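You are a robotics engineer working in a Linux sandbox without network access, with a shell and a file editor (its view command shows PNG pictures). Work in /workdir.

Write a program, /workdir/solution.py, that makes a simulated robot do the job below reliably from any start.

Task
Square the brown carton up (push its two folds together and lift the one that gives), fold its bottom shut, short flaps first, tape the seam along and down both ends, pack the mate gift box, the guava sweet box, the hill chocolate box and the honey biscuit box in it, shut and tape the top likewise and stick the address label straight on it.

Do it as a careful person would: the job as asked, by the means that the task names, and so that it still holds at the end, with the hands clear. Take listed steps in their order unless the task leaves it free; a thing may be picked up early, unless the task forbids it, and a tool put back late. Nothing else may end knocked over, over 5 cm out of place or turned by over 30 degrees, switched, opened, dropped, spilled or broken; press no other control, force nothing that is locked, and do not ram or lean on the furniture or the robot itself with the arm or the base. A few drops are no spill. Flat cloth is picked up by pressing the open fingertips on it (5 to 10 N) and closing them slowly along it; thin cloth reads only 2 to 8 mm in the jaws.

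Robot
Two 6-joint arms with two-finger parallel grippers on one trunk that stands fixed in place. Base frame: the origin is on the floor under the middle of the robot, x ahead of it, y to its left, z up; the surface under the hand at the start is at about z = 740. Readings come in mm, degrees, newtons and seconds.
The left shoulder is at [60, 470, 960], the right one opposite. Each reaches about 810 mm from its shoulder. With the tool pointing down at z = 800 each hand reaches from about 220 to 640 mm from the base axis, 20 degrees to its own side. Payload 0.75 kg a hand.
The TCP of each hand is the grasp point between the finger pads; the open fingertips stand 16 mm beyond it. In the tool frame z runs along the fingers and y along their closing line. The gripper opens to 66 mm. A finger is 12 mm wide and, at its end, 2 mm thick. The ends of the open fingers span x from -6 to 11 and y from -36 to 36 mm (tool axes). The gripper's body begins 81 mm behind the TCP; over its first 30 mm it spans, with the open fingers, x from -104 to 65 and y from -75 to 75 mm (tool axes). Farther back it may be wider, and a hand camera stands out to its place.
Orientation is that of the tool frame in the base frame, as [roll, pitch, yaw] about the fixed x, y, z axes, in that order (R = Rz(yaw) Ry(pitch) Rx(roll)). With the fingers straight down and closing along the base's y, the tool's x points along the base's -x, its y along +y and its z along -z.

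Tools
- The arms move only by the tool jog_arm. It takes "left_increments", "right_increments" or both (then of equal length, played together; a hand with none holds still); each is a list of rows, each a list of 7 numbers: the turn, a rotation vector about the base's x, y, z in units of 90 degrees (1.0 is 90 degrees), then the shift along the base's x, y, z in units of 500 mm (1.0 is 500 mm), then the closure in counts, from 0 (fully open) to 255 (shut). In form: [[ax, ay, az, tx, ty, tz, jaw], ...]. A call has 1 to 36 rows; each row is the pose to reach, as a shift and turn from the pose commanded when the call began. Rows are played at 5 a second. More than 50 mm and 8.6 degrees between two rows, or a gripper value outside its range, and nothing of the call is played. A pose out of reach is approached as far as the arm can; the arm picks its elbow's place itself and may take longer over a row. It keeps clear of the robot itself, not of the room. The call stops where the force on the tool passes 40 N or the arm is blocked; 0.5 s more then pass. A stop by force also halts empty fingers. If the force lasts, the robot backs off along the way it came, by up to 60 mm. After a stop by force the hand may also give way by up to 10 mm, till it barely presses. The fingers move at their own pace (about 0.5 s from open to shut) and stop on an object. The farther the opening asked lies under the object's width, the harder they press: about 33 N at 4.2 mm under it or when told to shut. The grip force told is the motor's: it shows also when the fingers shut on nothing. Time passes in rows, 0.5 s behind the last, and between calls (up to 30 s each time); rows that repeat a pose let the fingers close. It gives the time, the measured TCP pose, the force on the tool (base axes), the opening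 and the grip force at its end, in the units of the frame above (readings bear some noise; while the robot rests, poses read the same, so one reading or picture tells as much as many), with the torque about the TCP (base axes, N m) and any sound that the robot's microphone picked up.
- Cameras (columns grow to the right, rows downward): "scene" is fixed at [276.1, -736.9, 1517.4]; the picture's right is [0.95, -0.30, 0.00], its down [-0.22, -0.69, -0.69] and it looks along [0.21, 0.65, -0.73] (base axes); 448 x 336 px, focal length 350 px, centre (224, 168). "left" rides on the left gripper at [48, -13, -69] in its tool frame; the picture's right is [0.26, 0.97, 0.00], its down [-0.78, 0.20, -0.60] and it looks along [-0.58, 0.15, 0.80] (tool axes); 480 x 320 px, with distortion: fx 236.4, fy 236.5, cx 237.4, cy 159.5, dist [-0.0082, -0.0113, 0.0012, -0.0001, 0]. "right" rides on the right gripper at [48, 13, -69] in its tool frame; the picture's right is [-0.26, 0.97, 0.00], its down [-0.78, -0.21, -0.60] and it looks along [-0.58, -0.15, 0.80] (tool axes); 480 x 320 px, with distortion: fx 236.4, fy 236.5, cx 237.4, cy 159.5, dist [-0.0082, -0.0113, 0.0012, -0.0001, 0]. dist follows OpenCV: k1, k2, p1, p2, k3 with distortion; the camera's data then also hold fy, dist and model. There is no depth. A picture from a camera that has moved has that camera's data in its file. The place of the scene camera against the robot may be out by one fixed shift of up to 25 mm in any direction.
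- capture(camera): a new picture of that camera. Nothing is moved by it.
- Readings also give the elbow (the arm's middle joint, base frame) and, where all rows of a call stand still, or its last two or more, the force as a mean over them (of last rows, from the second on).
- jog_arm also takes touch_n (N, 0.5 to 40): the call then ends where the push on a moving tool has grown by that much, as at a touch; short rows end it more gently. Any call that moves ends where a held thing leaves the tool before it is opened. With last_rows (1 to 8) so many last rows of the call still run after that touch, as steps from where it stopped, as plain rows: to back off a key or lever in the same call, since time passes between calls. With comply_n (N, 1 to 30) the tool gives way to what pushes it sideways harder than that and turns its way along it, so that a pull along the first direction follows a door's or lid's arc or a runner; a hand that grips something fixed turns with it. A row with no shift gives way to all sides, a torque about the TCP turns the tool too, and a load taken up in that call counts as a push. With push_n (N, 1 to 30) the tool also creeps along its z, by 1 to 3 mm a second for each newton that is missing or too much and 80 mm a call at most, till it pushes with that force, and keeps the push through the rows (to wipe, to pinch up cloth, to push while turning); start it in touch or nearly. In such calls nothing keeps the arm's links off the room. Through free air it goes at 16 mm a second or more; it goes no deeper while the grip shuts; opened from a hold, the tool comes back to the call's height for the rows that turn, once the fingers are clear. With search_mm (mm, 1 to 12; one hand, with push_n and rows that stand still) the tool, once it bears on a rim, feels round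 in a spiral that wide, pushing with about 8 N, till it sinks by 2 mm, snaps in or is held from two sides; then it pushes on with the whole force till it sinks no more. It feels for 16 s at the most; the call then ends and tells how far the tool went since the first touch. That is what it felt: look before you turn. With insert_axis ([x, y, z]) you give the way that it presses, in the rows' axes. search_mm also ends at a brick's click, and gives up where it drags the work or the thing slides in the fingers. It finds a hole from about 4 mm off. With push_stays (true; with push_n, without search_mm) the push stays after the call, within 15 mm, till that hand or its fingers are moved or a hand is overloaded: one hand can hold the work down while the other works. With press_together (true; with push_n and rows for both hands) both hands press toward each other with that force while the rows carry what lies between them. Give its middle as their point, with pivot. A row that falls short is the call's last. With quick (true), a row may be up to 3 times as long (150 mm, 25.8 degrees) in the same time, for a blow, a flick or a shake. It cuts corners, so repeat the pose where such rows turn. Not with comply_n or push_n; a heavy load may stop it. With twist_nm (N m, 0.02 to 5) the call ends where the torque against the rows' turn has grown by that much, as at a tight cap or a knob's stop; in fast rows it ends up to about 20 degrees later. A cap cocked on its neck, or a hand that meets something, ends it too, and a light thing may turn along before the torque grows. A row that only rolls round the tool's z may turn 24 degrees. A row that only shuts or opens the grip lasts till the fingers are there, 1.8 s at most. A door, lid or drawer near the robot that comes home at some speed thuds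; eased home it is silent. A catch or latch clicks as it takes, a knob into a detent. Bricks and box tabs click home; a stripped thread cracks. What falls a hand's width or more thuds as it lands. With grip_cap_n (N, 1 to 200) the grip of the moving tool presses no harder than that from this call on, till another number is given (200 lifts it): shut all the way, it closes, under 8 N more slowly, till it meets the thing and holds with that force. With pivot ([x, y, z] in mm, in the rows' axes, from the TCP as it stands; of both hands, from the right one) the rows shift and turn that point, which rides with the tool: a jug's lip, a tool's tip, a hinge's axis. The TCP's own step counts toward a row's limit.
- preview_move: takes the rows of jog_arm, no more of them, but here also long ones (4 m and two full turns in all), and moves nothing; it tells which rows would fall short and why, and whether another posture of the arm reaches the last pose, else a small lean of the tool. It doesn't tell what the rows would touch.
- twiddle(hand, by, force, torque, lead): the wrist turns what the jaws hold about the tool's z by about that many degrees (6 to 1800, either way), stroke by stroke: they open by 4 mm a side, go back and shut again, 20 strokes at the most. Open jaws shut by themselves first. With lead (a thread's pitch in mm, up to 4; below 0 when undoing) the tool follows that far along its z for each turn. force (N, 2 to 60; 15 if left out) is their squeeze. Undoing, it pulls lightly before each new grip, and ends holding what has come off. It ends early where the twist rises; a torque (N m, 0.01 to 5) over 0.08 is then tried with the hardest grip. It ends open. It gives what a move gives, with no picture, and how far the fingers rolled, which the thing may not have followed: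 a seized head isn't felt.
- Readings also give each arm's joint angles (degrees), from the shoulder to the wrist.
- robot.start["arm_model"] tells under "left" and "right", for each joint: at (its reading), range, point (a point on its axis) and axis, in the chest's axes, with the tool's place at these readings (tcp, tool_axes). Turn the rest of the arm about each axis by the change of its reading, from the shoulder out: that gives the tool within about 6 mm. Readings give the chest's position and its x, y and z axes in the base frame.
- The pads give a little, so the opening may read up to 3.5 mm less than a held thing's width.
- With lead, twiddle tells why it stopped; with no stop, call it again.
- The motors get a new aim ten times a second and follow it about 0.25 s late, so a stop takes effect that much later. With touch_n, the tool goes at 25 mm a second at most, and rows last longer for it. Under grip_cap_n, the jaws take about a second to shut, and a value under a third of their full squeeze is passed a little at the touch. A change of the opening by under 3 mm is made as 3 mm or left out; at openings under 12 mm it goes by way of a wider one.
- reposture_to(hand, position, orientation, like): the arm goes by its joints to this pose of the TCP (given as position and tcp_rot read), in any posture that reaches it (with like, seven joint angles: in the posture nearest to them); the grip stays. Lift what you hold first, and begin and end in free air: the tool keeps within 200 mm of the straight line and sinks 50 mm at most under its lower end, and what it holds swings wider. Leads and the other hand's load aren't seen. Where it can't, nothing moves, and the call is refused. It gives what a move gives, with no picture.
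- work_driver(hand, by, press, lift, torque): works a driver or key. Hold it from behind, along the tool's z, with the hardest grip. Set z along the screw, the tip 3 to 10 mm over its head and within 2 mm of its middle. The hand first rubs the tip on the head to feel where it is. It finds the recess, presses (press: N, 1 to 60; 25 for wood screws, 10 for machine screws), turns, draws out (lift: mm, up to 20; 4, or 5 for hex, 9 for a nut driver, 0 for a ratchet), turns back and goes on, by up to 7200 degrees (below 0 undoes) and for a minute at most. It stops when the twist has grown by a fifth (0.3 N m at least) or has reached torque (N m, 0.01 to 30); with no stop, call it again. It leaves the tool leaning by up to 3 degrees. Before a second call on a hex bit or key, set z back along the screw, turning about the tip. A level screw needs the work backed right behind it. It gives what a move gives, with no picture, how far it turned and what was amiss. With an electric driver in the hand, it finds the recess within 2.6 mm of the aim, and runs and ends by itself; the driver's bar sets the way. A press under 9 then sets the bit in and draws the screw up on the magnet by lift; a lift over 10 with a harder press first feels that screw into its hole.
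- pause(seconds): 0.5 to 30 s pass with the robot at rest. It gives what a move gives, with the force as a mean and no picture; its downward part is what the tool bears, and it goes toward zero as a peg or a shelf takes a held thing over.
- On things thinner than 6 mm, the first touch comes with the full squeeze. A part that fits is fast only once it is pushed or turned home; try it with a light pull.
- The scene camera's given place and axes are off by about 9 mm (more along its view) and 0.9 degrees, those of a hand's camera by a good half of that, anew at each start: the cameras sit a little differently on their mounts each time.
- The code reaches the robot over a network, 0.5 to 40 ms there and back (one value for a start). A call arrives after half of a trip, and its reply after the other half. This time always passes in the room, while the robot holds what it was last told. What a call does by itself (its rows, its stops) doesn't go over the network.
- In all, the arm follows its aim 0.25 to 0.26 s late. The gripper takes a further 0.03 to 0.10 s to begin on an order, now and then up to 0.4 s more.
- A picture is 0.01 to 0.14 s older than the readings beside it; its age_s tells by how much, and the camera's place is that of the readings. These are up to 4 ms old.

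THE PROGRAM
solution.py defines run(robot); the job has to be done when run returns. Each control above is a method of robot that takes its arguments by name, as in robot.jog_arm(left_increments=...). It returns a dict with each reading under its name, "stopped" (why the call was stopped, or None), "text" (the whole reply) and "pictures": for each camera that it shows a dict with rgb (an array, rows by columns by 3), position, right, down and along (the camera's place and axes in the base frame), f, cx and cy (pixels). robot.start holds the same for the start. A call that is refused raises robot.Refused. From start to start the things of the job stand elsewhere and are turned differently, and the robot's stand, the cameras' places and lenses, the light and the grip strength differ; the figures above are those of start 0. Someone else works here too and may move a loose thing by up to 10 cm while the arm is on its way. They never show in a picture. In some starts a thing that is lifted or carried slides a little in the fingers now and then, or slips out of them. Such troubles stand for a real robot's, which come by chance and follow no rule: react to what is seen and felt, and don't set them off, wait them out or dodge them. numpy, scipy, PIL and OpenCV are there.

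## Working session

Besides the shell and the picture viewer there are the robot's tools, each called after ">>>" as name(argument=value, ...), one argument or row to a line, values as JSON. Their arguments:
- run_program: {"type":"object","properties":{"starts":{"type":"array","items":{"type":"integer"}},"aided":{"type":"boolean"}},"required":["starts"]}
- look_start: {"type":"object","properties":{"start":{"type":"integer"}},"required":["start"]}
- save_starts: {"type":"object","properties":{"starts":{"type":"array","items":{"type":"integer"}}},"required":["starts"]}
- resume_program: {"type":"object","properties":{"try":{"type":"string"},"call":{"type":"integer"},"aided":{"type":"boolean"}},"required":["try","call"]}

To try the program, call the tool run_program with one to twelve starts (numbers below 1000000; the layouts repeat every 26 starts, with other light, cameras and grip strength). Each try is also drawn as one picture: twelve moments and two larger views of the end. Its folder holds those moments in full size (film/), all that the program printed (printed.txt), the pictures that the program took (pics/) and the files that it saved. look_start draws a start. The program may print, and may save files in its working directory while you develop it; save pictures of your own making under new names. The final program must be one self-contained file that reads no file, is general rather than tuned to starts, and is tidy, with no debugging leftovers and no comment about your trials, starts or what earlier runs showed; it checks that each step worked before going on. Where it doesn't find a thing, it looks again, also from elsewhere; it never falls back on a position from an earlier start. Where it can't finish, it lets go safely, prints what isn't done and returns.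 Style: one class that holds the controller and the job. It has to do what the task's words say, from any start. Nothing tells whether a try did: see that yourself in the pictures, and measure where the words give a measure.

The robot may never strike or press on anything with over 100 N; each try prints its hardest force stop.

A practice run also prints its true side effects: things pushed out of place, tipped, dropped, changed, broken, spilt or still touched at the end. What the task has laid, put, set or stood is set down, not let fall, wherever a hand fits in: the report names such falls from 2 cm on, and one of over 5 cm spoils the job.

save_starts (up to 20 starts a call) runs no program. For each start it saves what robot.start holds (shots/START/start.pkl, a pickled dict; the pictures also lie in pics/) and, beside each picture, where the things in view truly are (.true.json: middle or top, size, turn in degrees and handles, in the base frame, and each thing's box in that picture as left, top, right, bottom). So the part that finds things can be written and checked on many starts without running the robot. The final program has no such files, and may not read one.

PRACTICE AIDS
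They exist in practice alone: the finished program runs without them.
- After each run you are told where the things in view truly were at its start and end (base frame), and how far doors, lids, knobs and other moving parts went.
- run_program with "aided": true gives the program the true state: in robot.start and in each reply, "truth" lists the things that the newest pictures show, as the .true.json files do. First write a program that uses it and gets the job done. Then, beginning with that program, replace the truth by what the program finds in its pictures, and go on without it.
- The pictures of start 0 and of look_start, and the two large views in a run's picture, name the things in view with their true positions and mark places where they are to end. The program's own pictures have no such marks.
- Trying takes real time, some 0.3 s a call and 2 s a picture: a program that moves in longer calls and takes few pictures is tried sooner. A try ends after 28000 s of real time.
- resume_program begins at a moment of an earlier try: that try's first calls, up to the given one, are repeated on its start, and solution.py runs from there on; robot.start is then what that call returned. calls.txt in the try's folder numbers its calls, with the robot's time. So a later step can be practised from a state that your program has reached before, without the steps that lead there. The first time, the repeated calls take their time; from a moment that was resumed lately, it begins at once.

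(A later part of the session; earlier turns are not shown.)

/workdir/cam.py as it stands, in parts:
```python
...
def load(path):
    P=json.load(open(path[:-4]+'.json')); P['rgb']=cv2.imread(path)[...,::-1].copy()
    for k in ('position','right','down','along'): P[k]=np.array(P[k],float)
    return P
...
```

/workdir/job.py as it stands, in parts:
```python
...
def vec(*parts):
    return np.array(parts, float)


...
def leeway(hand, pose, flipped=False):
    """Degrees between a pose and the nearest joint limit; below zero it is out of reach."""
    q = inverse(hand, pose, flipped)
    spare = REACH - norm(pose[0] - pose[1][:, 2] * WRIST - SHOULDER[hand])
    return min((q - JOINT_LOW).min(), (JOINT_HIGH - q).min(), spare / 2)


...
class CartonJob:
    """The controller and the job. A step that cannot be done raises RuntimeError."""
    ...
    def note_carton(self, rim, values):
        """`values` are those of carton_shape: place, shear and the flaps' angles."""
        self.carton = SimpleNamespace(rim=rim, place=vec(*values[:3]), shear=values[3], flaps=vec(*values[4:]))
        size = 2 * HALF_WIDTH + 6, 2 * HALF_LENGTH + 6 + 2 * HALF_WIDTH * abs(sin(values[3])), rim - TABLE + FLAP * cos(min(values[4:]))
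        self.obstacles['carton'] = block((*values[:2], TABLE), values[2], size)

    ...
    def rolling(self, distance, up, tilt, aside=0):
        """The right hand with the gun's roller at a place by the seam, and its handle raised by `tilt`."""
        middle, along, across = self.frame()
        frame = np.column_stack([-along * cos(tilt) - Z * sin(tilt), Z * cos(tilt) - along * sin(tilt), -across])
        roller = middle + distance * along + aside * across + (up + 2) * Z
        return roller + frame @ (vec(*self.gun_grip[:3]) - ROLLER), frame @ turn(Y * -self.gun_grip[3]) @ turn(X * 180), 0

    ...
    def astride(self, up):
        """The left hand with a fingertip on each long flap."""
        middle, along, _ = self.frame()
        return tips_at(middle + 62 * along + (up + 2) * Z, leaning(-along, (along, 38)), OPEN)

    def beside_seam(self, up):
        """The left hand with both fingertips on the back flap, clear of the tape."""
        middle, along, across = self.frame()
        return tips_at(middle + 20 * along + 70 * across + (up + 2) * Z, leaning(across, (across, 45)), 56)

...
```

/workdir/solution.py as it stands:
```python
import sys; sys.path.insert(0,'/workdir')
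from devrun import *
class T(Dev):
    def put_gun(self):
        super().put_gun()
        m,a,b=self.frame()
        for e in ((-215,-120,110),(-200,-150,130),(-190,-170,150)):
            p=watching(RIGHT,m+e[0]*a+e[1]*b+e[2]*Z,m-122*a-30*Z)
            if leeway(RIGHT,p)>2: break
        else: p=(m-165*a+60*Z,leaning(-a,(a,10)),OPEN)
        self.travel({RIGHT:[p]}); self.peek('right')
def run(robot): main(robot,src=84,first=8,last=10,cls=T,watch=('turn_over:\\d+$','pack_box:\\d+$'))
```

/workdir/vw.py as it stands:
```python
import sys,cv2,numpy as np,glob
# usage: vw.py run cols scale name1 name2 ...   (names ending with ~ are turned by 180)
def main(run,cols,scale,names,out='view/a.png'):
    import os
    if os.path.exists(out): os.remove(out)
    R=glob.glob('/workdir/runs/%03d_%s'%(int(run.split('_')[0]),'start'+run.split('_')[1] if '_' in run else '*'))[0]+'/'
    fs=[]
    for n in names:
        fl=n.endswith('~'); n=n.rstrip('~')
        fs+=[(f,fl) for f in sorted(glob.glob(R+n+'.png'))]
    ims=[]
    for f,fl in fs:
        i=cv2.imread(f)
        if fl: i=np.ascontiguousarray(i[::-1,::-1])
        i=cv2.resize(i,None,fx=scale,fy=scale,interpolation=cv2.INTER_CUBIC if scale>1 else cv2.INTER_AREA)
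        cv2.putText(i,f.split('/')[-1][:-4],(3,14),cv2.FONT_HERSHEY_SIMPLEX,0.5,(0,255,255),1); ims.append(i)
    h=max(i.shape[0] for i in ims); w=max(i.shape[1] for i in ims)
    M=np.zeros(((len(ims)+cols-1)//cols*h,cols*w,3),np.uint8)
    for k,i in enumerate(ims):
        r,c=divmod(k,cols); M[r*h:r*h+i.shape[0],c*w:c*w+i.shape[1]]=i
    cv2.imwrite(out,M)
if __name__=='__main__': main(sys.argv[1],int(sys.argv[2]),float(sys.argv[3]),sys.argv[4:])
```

View /workdir/view/a.png

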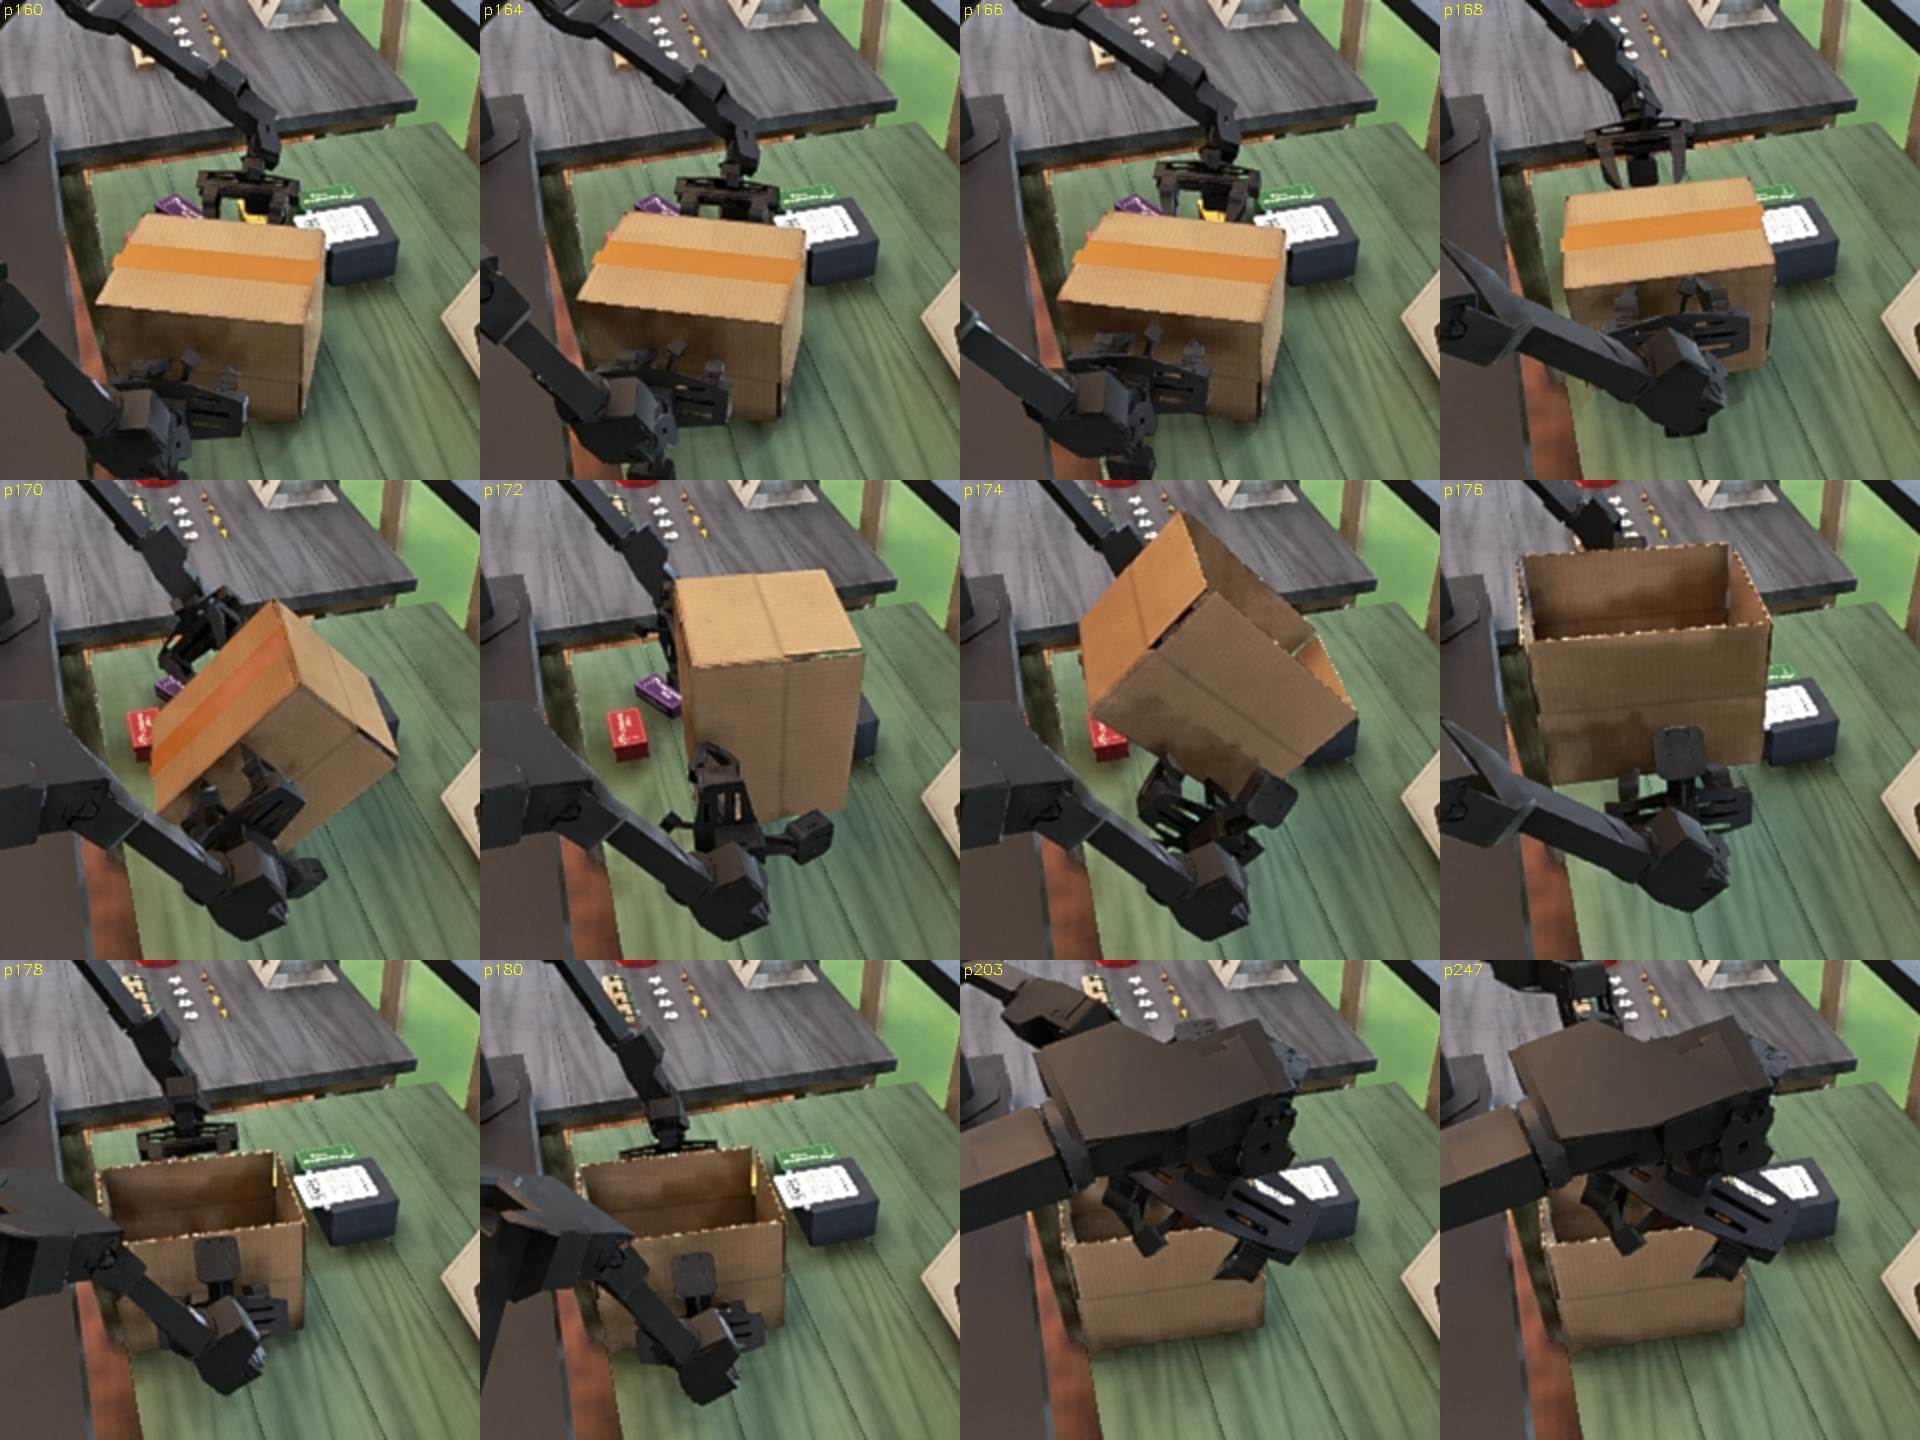

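View /workdir/runs/086_start0/p154.png

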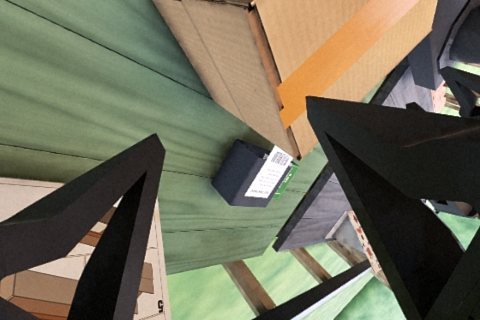

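```bash
cd /workdir; cat > t1.py <<'E'
import pickle,sys
from job import *
np.set_printoptions(precision=0,suppress=True,linewidth=200)
n,st=pickle.load(open('/workdir/runs/086_start0/ck09.pkl','rb')); j=CartonJob.__new__(CartonJob); j.__dict__.update(st)
for rim in 927,844:
  for place in (370,-88,65),(350,-90,67),(340,-110,60),(350,-130,55),(350,-130,67),(340,-150,50),(340,-170,67):
    j.note_carton(rim,(*place,0,0,0,0,0))
    print(rim,place,'far',vec(*[min(leeway(RIGHT,j.rolling(d,u,t)) for d,u in ((-155,-45),(-122,6))) for t in (86,95,100,105,110,115,120,125)]),'near',vec(*[leeway(RIGHT,j.rolling(*a)) for a in ((130,6,34),(108,-42,32),(136,-42,54),(175,70,58))]),'left',vec(leeway(LEFT,j.astride(-12)),leeway(LEFT,j.astride(75)),leeway(LEFT,j.beside_seam(35)),leeway(LEFT,j.beside_seam(-12))))
E
python3 t1.py; python3 vw.py 086 2 1.3 f156 f157 f186 f187; ls pics view | head -50; grep -l -i "tape" runs/0[0-7]*/solution.py | head -30
```

```text
927 (370, -88, 65) far [ 23.  11.   4.  -2. -19. -22. -22. -28.] near [46. 48. 58. 22.] left [38. 26. 24. 30.]
927 (350, -90, 67) far [ 28.  15.   9.   3.  -3. -22. -22. -24.] near [45. 50. 61. 27.] left [38. 25. 33. 36.]
927 (340, -110, 60) far [43. 33. 28. 23. 18. 13.  7.  1.] near [38. 43. 55. 18.] left [38. 25. 18. 24.]
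927 (350, -130, 55) far [49. 40. 35. 30. 26. 21. 16. 11.] near [33. 41. 52. 15.] left [34. 21. -1.  4.]
927 (350, -130, 67) far [ 35.  22.  15.   8.   1. -11. -22. -22.] near [45. 50. 62. 41.] left [20.  7. 20. 25.]
927 (340, -150, 50) far [57. 53. 49. 45. 41. 37. 34. 29.] near [27. 36. 48. 11.] left [ 31.  18. -22. -22.]
927 (340, -170, 67) far [ 45.  30.  23.  16.   8.   1. -12. -22.] near [43. 48. 60. 44.] left [  2. -22.   8.  14.]
844 (370, -88, 65) far [ 46.  32.  24.  15.   7.  -2. -22. -22.] near [45. 41. 56. 47.] left [31. 38. 29. 25.]
844 (350, -90, 67) far [ 51.  37.  29.  20.  11.   3.  -7. -22.] near [46. 42. 58. 52.] left [31. 38. 33. 28.]
844 (340, -110, 60) far [60. 53. 49. 43. 35. 27. 20. 12.] near [41. 38. 54. 42.] left [31. 38. 27. 22.]
844 (350, -130, 55) far [63. 57. 53. 48. 44. 37. 29. 22.] near [39. 36. 53. 39.] left [29. 34.  7.  9.]
844 (350, -130, 67) far [ 55.  44.  34.  25.  16.   7.  -2. -22.] near [51. 48. 64. 57.] left [23. 19. 27. 23.]
844 (340, -150, 50) far [69. 63. 59. 55. 51. 46. 42. 37.] near [37. 34. 51. 35.] left [28. 31. -9. -4.]
844 (340, -170, 67) far [59. 51. 43. 33. 23. 14.  5. -4.] near [49. 53. 57. 55.] left [ 8.  1. 17. 18.]
pics:

view:
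a.png
b.png
c.png
c11.png
c13.png
runs/004_start0/solution.py
runs/015_start0/solution.py
runs/016_start0/solution.py
runs/017_start0/solution.py
runs/018_start0/solution.py
runs/019_start0/solution.py
runs/020_start0/solution.py
runs/021_start0/solution.py
runs/054_start13/solution.py
runs/060_start13/solution.py
runs/061_start13/solution.py
runs/076_start0/solution.py
runs/077_start0/solution.py
runs/078_start0/solution.py
runs/079_start0/solution.py
```

View /workdir/view/a.png

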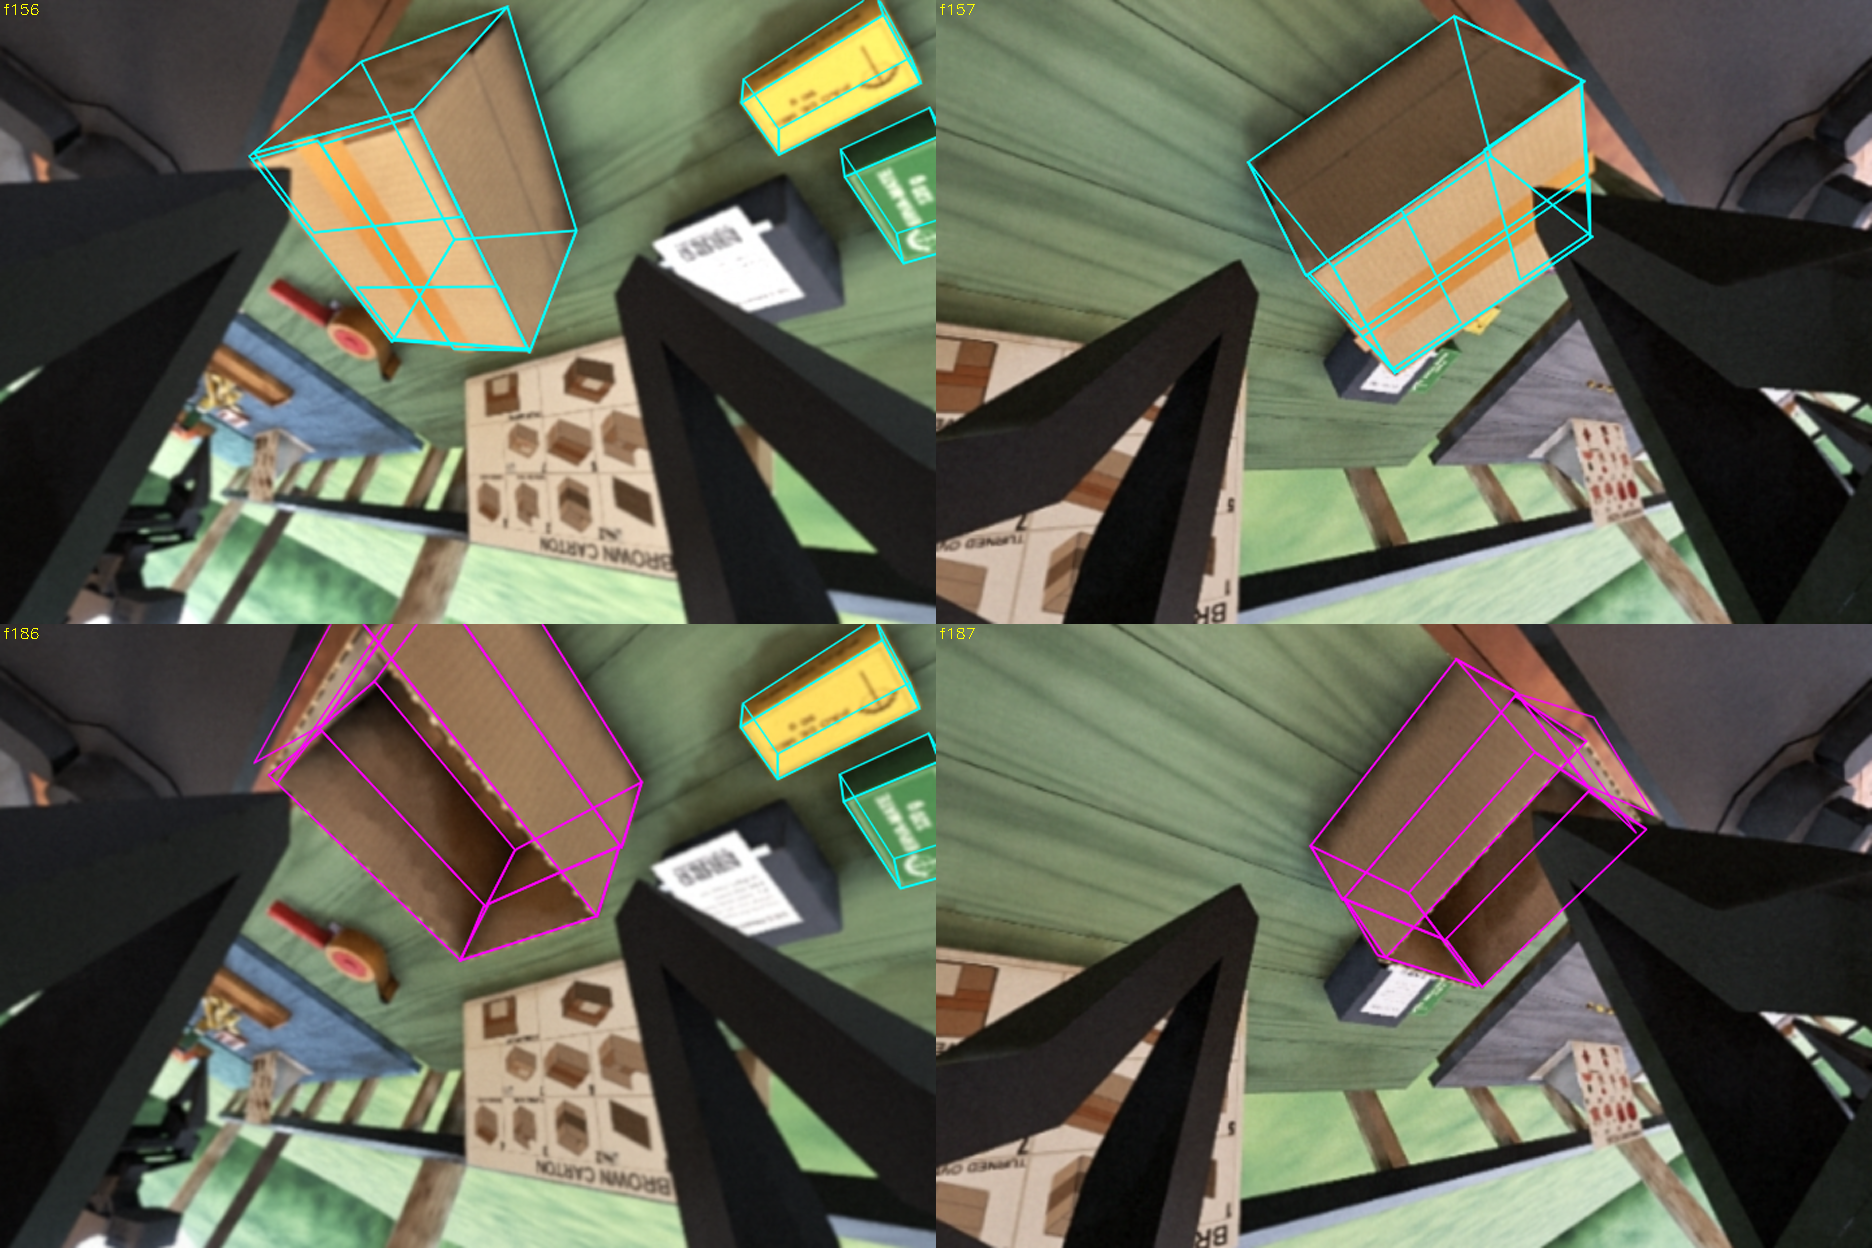

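```bash
cd /workdir; for r in 004 017 018 019 020 021 054 060 061; do echo "== $r"; ls runs/$r*/ | tr '\n' ' ' | cut -c1-300; echo; done; cat runs/061*/solution.py | head -70; grep -h "heard" runs/061*/printed.txt | cut -c1-200 | head -40
```

```text
== 004
calls.txt film film.png pics printed.txt solution.py state.pkl v0.png v1.png v2.png v3.png v4.png v5.png v6.png v7.png 

== 017
b0.png b1.png c0.png c1.png c2.png calls.txt d100.png d120.png d135.png d150.png e0.png e1.png film film.png pics printed.txt solution.py state.pkl 

== 018
calls.txt film film.png printed.txt solution.py state.pkl 

== 019
calls.txt film film.png printed.txt solution.py state.pkl 

== 020
b0.png b1.png b2.png b3.png b4.png b5.png calls.txt film film.png pics printed.txt solution.py state.pkl 

== 021
calls.txt film film.png p105.png p125.png p45.png p65.png pics printed.txt q105.png q125.png q45.png q65.png r105.png r125.png r45.png r65.png solution.py state.pkl 

== 054
a0.png a1.png a2.png a3.png a4.png a5.png calls.txt film film.png pics printed.txt solution.py state.pkl 

== 060
a0.png b0.png b1.png b2.png b3.png b4.png b5.png c0.png calls.txt film film.png pics printed.txt solution.py state.pkl 

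== 061
c0.png c1.png c2.png calls.txt film film.png pics printed.txt solution.py state.pkl 

import sys; sys.path.insert(0,'/workdir')
from dev import *
def run(robot):
    d=Dev(robot,(57,165)); d.lax=1
    h='right'
    c,n=A(349,-102,929),Rz(76)@X; l=np.cross(Z,n); B=np.array([l,n,Z])
    def gp(s,z,e,o=0):
        p,R=gunpose(c+s*l+z*Z+o*n,e,l,beta=50,gx=-52); return p,R@Rz(180)
    def st(tag,cam='right'):
        d.state(tag,cam); g=d.truth['red tape gun']; p,R=d.pose(h); gc=A(*g['centre']); gy=-R[:,1]; gx=unit(gc-A(*g['handles'][0])-17*gy); gy=unit(gy-gx*(gx@gy))
        print('    roller',B@(gc+141.5*gx-50.5*gy-c),'read',B@(p+R@A(122,35,150)-c),'F',B@d.F(h),'M',d.r['right_moment'])
    d.go(h,gp(122,-3,30),gp(140,-3,30),step=5,turn=3,quiet=True); st('a0')
    for k,(s,z,e) in enumerate(((122,0,30),(108,2,30),(106,-20,30),(106,-42,30),(106,-42,38),(106,-42,46),(106,-42,54))):
        d.go(h,gp(s,z,e),step=4,turn=3,quiet=True); st('b%d'%k)
    d.go(h,gp(150,-42,54),step=8,quiet=True)
    d.go('left',d.c('left')+Z*60,quiet=True)
    d.jgo('left',*d.lookpose('left',c+l*170+n*190+Z*30,c+l*130-Z*50),0,quiet=True); d.cap('left','c0')
    d.go(h,gp(170,100,54),gp(170,100,54,-150),step=15,quiet=True); d.cap('left','c1')
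    G=Rz(33); p=A(469,-462,769)+G@A(-52,-17,0); R=G@Ry(-36)@FL@Rz(180)
    d.jgo(h,p+Z*280,R,quiet=True); d.go(h,p+Z*70,quiet=True); d.go(h,p-Z*3,step=10,hold=1); d.grip(h,60,quiet=True); d.go(h,p+Z*130,step=20,quiet=True); d.cap(h); print(d.truth['red tape gun'])
    d.jgo(h,*d.lookpose(h,c-l*200-n*150+Z*70,c-l*124-Z*30),0); d.cap(h,'c2')
   ['heard: rip']
   ['heard: rip']
   ['heard: rip']
   ['heard: snap']
```

```bash
cd /workdir; cat runs/021*/solution.py; cut -c1-220 runs/021*/printed.txt | head -60; cat runs/020*/solution.py; python3 vw.py 061 3 1.3 c0 c1 c2
```

```text
import sys; sys.path.insert(0,'/workdir')
from dev import *
def run(robot):
    d=Dev(robot,(16,25))
    gp=lambda P,e: gunpose(P,e,beta=36)
    d.go('left',d.c('left')+Z*30,quiet=True); d.go('left',(A(390,-70,800),frame(A(0.05,-0.7,-1),y=X),0),hold=2,quiet=True)
    d.go('left',d.c('left')-Z*42,step=10,quiet=True)
    def st(n):
        d.cap('left',n); g=d.truth['red tape gun']; print(n,g['centre'],g['yaw'],g['tilt'],d.F('right'),d.r['right_moment'],d.r['right_grip_width'])
    d.go('right',gp((470,-260,850),80),quiet=True)
    for e,x in ((45,440),(65,440),(105,400),(125,370)):
        d.go('right',gp((x,-260,820),e),quiet=True)
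        d.go('right',gp((x,-260,757),e),step=10,hold=3,quiet=True); st('p%d'%e)
        d.go('right',d.c('right')-X*60,step=8,hold=1,quiet=True); st('q%d'%e)
        d.go('right',d.c('right')+X*70,step=8,hold=1,quiet=True)
        d.go('right',d.c('right')+Z*60,step=15,hold=1,quiet=True); st('r%d'%e)
p45 [379.0, -250.0, 895.0] 4.0 90 [ 0.4 -0.4  6.3] [-0.01, -0.56, 0.01] 21.7
q45 [320.0, -252.0, 894.0] 4.0 90 [5.2 0.2 0.6] [0.09, -0.67, 0.07] 21.8
r45 [378.0, -254.0, 929.0] 3.0 89 [  0.3   0.8 -10. ] [0.11, 0.24, 0.03] 21.7
p65 [430.0, -251.0, 913.0] 3.0 90 [-0.4  0.1 13.4] [-0.03, -0.6, 0.02] 21.8
q65 [375.0, -255.0, 911.0] 2.0 90 [4.8 0.3 7.8] [0.14, -0.88, 0.06] 22.6
r65 [426.0, -257.0, 936.0] 2.0 89 [ 0.8  0.4 -8.4] [-0.03, 0.15, -0.09] 21.7
p105 [468.0, -257.0, 876.0] -179.0 90 [ 2.5  0.  10.8] [0.02, 1.32, 0.09] 23.7
q105 [406.0, -261.0, 870.0] -178.0 89 [6.5 1.  6.3] [0.12, 1.32, 0.06] 24.3
r105 [480.0, -261.0, 903.0] -175.0 89 [ 0.7 -0.1 -8.4] [0.1, -0.18, -0.08] 21.7
p125 [474.0, -259.0, 841.0] -179.0 90 [ 0.5 -1.1 11.5] [-0.03, 1.04, 0.11] 22.8
q125 [419.0, -261.0, 841.0] -179.0 90 [ 7.8 -0.4 10.5] [0.05, 0.7, 0.15] 22.8
r125 [485.0, -262.0, 865.0] -177.0 89 [ 0.4  0.2 -8.2] [0.08, -0.29, -0.05] 21.7
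import sys; sys.path.insert(0,'/workdir')
from dev import *
def run(robot):
    d=Dev(robot,(17,43))
    gp=lambda P,e: gunpose(P,e,beta=36)
    d.go('left',d.c('left')+Z*60,quiet=True)
    d.jgo('left',A(390,-60,820),frame(A(0.3,-0.7,-1),y=A(1,0.4,0)))
    def st(n):
        d.cap('left',n); g=d.truth['red tape gun']; print(n,g['centre'],g['yaw'],g['tilt'],d.truth['brown carton']['centre'],[k for k in d.truth if 'tape' in k],d.r['right_moment'],d.r['right_grip_width'])
    st('b0'); d.go('left',d.c('left')+A(0,-10,-60),step=10)
    d.go('right',d.c('right')+A(0,0,50),step=10,hold=2); st('b1')
    d.go('right',d.c('right')+A(110,0,0),step=20,hold=2); st('b2')
    d.go('right',d.c('right')-Z*68,step=10,hold=8); st('b3')
    d.go('right',d.c('right')-X*40,step=5,hold=2); st('b4')
    d.go('right',d.c('right')-X*60,step=5,hold=2); st('b5')
```

View /workdir/view/a.png

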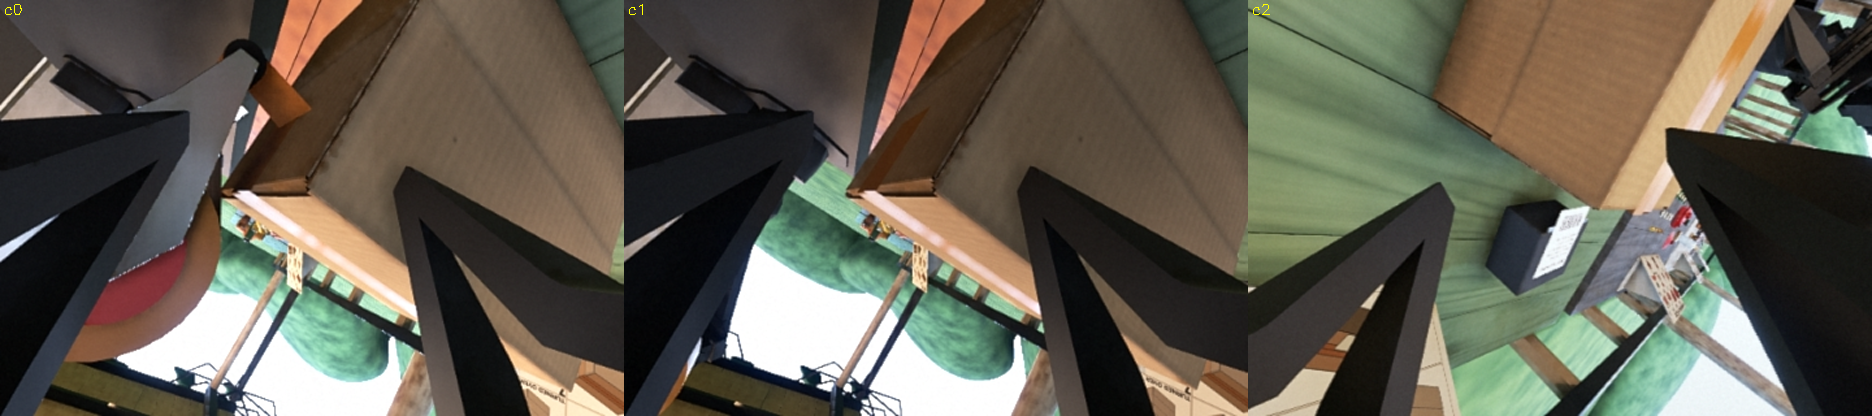

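```bash
cd /workdir; python3 - <<'E'
import pickle,cv2,numpy as np
o=[]
for n,(x0,y0,x1,y1) in (('086_start0/v156',(140,0,320,140)),('086_start0/v157',(300,0,480,140)),('086_start0/v157',(220,120,400,260))):
    v=pickle.load(open('runs/%s.pkl'%n,'rb')); im=v['shot']['rgb'][y0:y1,x0:x1,::-1]
    o.append(cv2.resize(np.uint8(255*(im/255.)**.7),None,fx=3.5,fy=3.5,interpolation=cv2.INTER_CUBIC))
cv2.imwrite('view/a.png',np.hstack(o))
E
ls runs/004_start0/; python3 vw.py 004 4 1 v0 v1 v2 v3 v4 v5 v6 v7; cp view/a.png view/b.png; python3 - <<'E'
import pickle,cv2,numpy as np
o=[]
for n,(x0,y0,x1,y1) in (('086_start0/v156',(140,0,320,140)),('086_start0/v157',(300,0,480,140)),('086_start0/v157',(220,120,400,260))):
    v=pickle.load(open('/workdir/runs/%s.pkl'%n,'rb')); im=v['shot']['rgb'][y0:y1,x0:x1,::-1]
    o.append(cv2.resize(np.uint8(255*(im/255.)**.7),None,fx=3.5,fy=3.5,interpolation=cv2.INTER_CUBIC))
cv2.imwrite('/workdir/view/a.png',np.hstack(o))
E
```

```text
calls.txt
film
film.png
pics
printed.txt
solution.py
state.pkl
v0.png
v1.png
v2.png
v3.png
v4.png
v5.png
v6.png
v7.png
```

View /workdir/view/a.png

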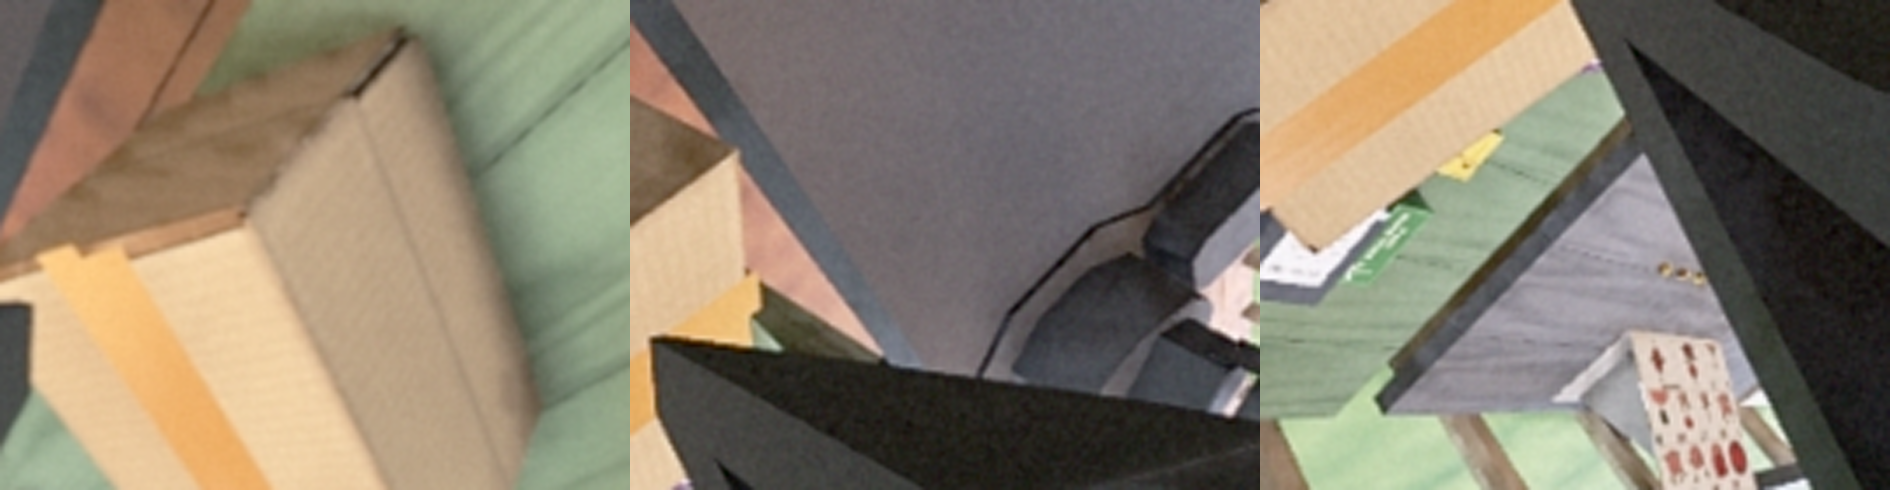

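View /workdir/view/b.png

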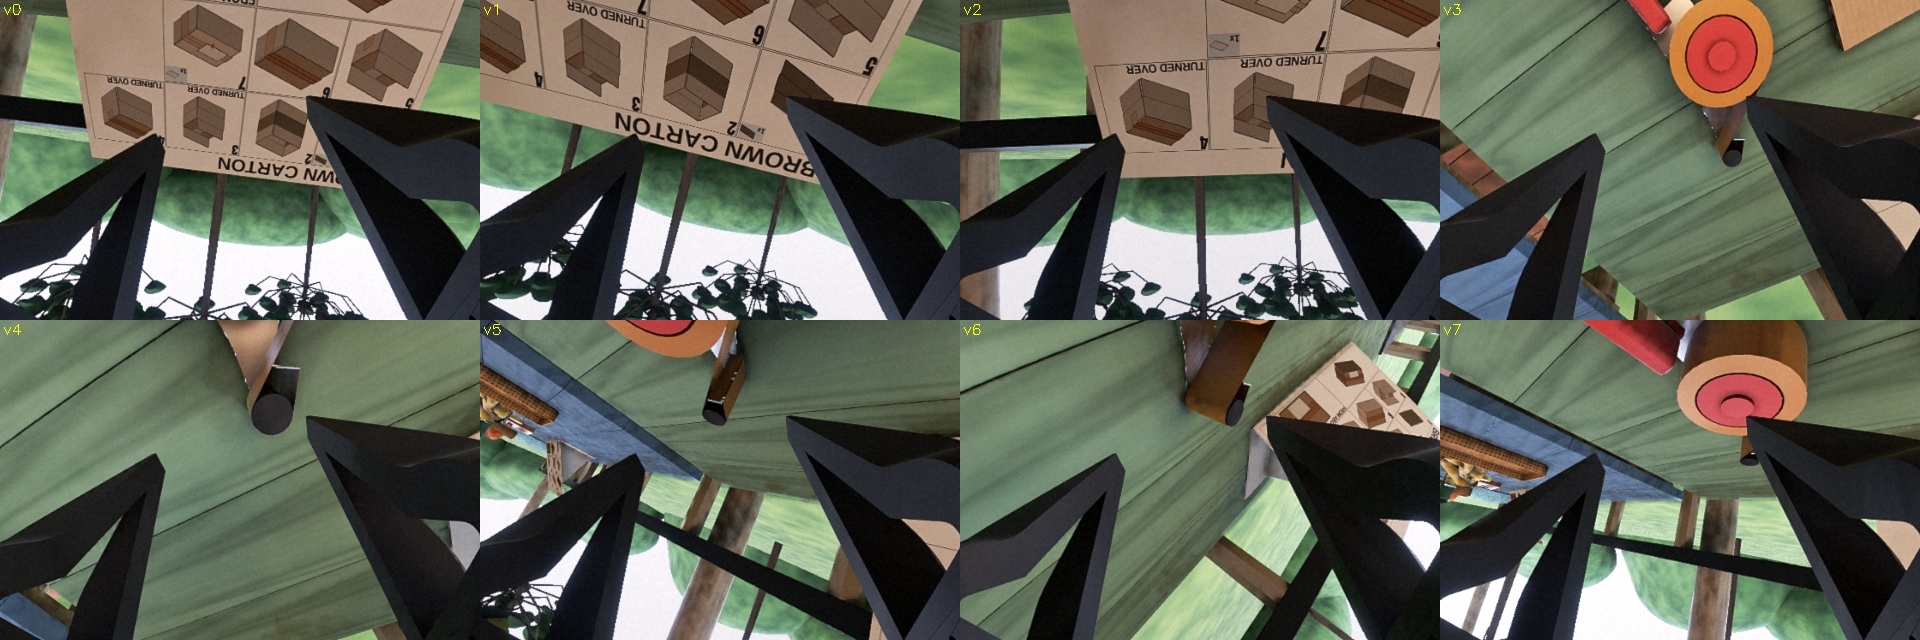

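```bash
cd /workdir; for r in 016 017 018 019 020 054 057 058 059 060 061; do echo "== $r"; grep -n -B1 -A3 "heard" runs/$r*/printed.txt | cut -c1-170 | head -40; done; cat runs/017*/solution.py; python3 vw.py 017 4 1 b0 b1 c0 c1 c2 d100 d120 d135 d150 e0 e1
```

```text
== 016
== 017
== 018
== 019
== 020
== 054
== 057
8-   M [0.06, -0.33, 0.02] [-136.4   -9.4  -54.1]
9:   ['heard: rip, rip']
10-#152 a2 back [399.0, -28.0, 876.0] None None bbf 90 btf -4 bw 89 fbf 90 lbf 90 ltf -0 lw 91 rbf 93 rw 91
11-    roller [ 475.7 -129.2  941.2] in tool [123.6  30.2 152.9] tcp in gun [-54.4 -16.   -2.6] beta 52 []
12-#152  r p [ 402.5 -114.8 1125.6] e [ 5.9  0.9 -7.1] [-1.8 -0.5  0.2] F [6.6 5.5 2.7] w 21.9 q [ 45  -2  93   3  42 -48]
13-   M [-0.11, -0.04, 0.01] [-90.    0.4  12.2]
14:   ['heard: rip']
15-#154 a3 back [388.0, -32.0, 881.0] None None bbf 90 btf -6 bw 89 fbf 90 lbf 91 ltf -0 lw 91 rbf 93 rw 91
16-    roller [ 454.8 -137.   947.3] in tool [121.9  35.5 152.9] tcp in gun [-54.3 -16.4  -2. ] beta 52 []
17-#154  r p [ 363.  -121.3 1122.9] e [ 31.6 -17.1  12.1] [-0.2 -3.2 -3.7] F [16.7  3.  10.1] w 21.6 q [ 54 -10 105 -19  34 -26]
18-   M [0.0, -0.14, -0.08] [-70.8 -10.8  18.3]
19:   ['heard: rip']
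20-#156 a4 back [369.0, -9.0, 876.0] None None bbf 90 btf 1 bw 89 fbf 90 lbf 90 ltf -0 lw 91 rbf 93 rw 91
21-    roller [ 432.  -120.   940.4] in tool [122.7  32.3 152.6] tcp in gun [-54.  -15.9  -0.8] beta 51 []
22-#156  r p [ 339.9 -106.  1115.7] e [ 8.5 -1.8  4.9] [-0.8 -2.2 -0.5] F [2.1 3.1 3.9] w 22.1 q [ 57 -10 106 -19  35 -26]
--
28-   M [-0.21, -0.44, -0.04] [-41.7  -1.7  10.6]
29:   ['heard: rip, rip']
30-#161 b0 back [367.0, -17.0, 876.0] None None bbf 90 btf -4 bw 89 fbf 90 lbf 90 ltf -0 lw 91
31-    roller [ 363.2 -110.2  939.9] in tool [125.5  27.7 149.8] tcp in gun [-52.8 -15.9  -0.4] beta 50 []
32-#161  r p [ 253.4  -88.1 1102.4] e [6.2 1.3 2.8] [-1.7 -2.4  0.5] F [3.7 3.6 4.5] w 22.1 q [ 76 -14 113 -45  41   3]
33-   M [-0.12, -0.61, 0.08] [24.1 -0.4 10.9]
34:   ['heard: rip, rip']
35-#163 b1 back [367.0, -17.0, 876.0] None None bbf 90 btf -4 bw 89 fbf 90 lbf 90 ltf -0 lw 91
36-    roller [ 281.1 -100.6  940.1] in tool [126.6  27.7 148.4] tcp in gun [-52.4 -15.6  -0.2] beta 50 []
37-#163  r p [ 150.8  -73.3 1085.3] e [ 5.2 -1.9  1.6] [-1.6 -2.3  0.2] F [ 1.7 -4.5  1.5] w 22.1 q [ 99 -10 115 -64  58  27]
== 058
1:   ['heard: rip']
2-#167 a0 front [328.0, -186.0, 876.0] -14.0 90 bbf 90 btf -4 bw 89 fbf 90 lbf 90 lw 91 rbf 93 rw 91
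3-    roller [204.2 -70.7 915.2] in tool [121.1  43.3 149.1] tcp in gun [-52.3 -15.8  -0.4] beta 51 []
4-#167  r p [  78.8  -37.6 1063.3] e [ 1.3 -3.3 -8.2] [-2.3 -1.4  0. ] F [ 2.8 -5.4 -4.8] w 21.9 q [111   4 105 -65  72  36]
== 059
4-#184 a1 front [337.0, -179.0, 876.0] -12.0 90 bbf 90 btf 1 bw 89 fbf 90 lbf 90 ltf -0 lw 91
5:   ['heard: snap']
6-#185  r p [  79.1 -185.4 1202. ] e [-2.   4.6 -3.6] [-2.  -1.2  0.1] F [-0.8  5.6  0.1] w 22.5 q [115 -28 101 -43  88  22]
7-#186 a2 front [337.0, -179.0, 876.0] -12.0 90 bbf 90 btf 1 bw 89 fbf 90 lbf 90 ltf -0 lw 91
8-#188  l p [199.1 -52.1 954.7] e [ 2.1  5.  -1. ] [1.  0.2 0.8] F [-0.5  9.1 -1.7] w 66.0 q [ 87  34  67 -36  76  34]
== 060
1:   ['heard: rip']
2-#167 a0 back [367.0, -17.0, 876.0] None None bbf 90 btf -4 bw 89 fbf 90 lbf 90 ltf -0 lw 91
3-    roller [107.7  -7.8  12.7] read [111.4  -1.8   2.7] F [-4.2 -4.1  0.7] M [-0.11, -0.42, -0.02]
4-#169 b0 back [367.0, -17.0, 876.0] None None bbf 90 btf -4 bw 89 fbf 90 lbf 90 ltf -0 lw 91
--
11-    roller [137.5  -2.7 -28.9] read [130.9   0.6 -19.2] F [ 8.   2.6 -5. ] M [0.0, 0.57, -0.22]
12:   ['heard: snap, rip']
13-#177 b4 back [367.0, -17.0, 876.0] None None bbf 90 btf -3 bw 89 fbf 90 lbf 90 ltf -0 lw 91
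14-    roller [136.3   1.4 -50.8] read [122.7   1.5 -30.2] F [ 7.2  0.5 -2.6] M [0.09, 0.67, -0.26]
15-#179 b5 back [368.0, -17.0, 876.0] None None bbf 90 btf -3 bw 89 fbf 90 lbf 90 ltf -0 lw 91
== 061
1:   ['heard: rip']
2-#167 a0 back [367.0, -17.0, 876.0] None None bbf 90 btf -4 bw 89 fbf 90 lbf 90 ltf -0 lw 91
3-    roller [127.6  -3.2   8.5] read [131.6  -0.1   1.5] F [-2.  -4.2  0.4] M [-0.08, -0.28, -0.02]
4-#169 b0 back [367.0, -17.0, 876.0] None None bbf 90 btf -4 bw 89 fbf 90 lbf 90 ltf -0 lw 91
5-    roller [137.7  -3.3 -19. ] read [130.5  -0.7 -11.8] F [ 6.6  6.2 -4.5] M [0.08, 0.61, -0.14]
6:   ['heard: rip']
7-#171 b1 back [367.0, -17.0, 876.0] None None bbf 90 btf -4 bw 89 fbf 90 lbf 90 ltf -0 lw 91
8-    roller [136.8  -0.2 -29.4] read [120.6   0.6 -11.5] F [ 8.5  5.9 -5.1] M [0.13, 0.86, -0.25]
9:   ['heard: rip']
10-#173 b2 back [367.0, -17.0, 876.0] None None bbf 90 btf -3 bw 89 fbf 90 lbf 90 ltf -0 lw 91
11-    roller [134.6   0.4 -41.6] read [119.8   1.1 -25.1] F [ 5.4 -0.8 -1. ] M [0.05, 0.9, -0.22]
12-#175 b3 back [368.0, -17.0, 876.0] None None bbf 90 btf -3 bw 89 fbf 90 lbf 90 ltf -0 lw 91
--
19-    roller [147.8  -0.6 -63.1] read [126.6   1.1 -52.4] F [ 7.8  0.8 -2.3] M [0.12, 0.59, -0.11]
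20:   ['heard: snap']
21-#190  r p [ 433.8 -502.8  770.9] e [-0.8  1.8  4.9] [0.2 0.7 2. ] F [-2.4  0.8  6.5] w 21.9 q [-20  24 132  87  29  44]
22-{'name': 'red tape gun', 'centre': [471.0, -457.0, 769.0], 'size': [307.0, 125.0, 58.0], 'yaw': 34.0, 'tilt': 0, 'foot_top_z': [740.0, 798.0], 'handles': [[403.0, -523
23-#194  r p [ 517.3 -221.4  959.5] e [ 0.1 -1.4 -2.7] [-1.2 -0.1 -0.5] F [-11.1  -2.   -0.4] w 65.8 q [ 13  44  54  46  98 -46]
import sys; sys.path.insert(0,'/workdir')
from dev import *
def run(robot):
    d=Dev(robot,(16,25))
    gp=lambda P,e: gunpose(P,e,beta=36)
    d.go('left',d.c('left')+Z*30); d.go('left',(A(390,-70,800),frame(A(0.3,-0.7,-1),y=A(-1,-0.4,0)),0),hold=2)
    d.touch('left',-Z,60); d.go('left',d.c('left')-Z*12)
    d.go('right',gp((470,-260,850),80)); d.go('right',gp((470,-260,800),80),hold=2)
    def st(n):
        d.cap('left',n); g=d.truth['red tape gun']; print(n,g['centre'],g['yaw'],g['tilt'],g['foot_top_z'],d.truth['brown carton']['centre'],[k for k in d.truth if 'tape' in k],d.r['right_moment'],d.r['right_grip_width'])
    st('b0')
    d.touch('right',-Z,60); d.go('right',d.c('right')-Z*10,hold=2); st('b1')
    for k in range(3):
        d.go('right',d.c('right')-X*45,step=10,hold=2); st('c%d'%k)
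    P=d.c('right')+gunR(80)@A(193.5,-33.5,0)
    e0=80
    for e in (100,120,135,150):
        d.go('right',*[gp(P,x) for x in np.linspace(e0,e,4)[1:]],hold=2); e0=e; st('d%d'%e)
    d.go('right',d.c('right')+A(-20,0,40),step=10,hold=2); st('e0'); d.cap('scene','e1')
```

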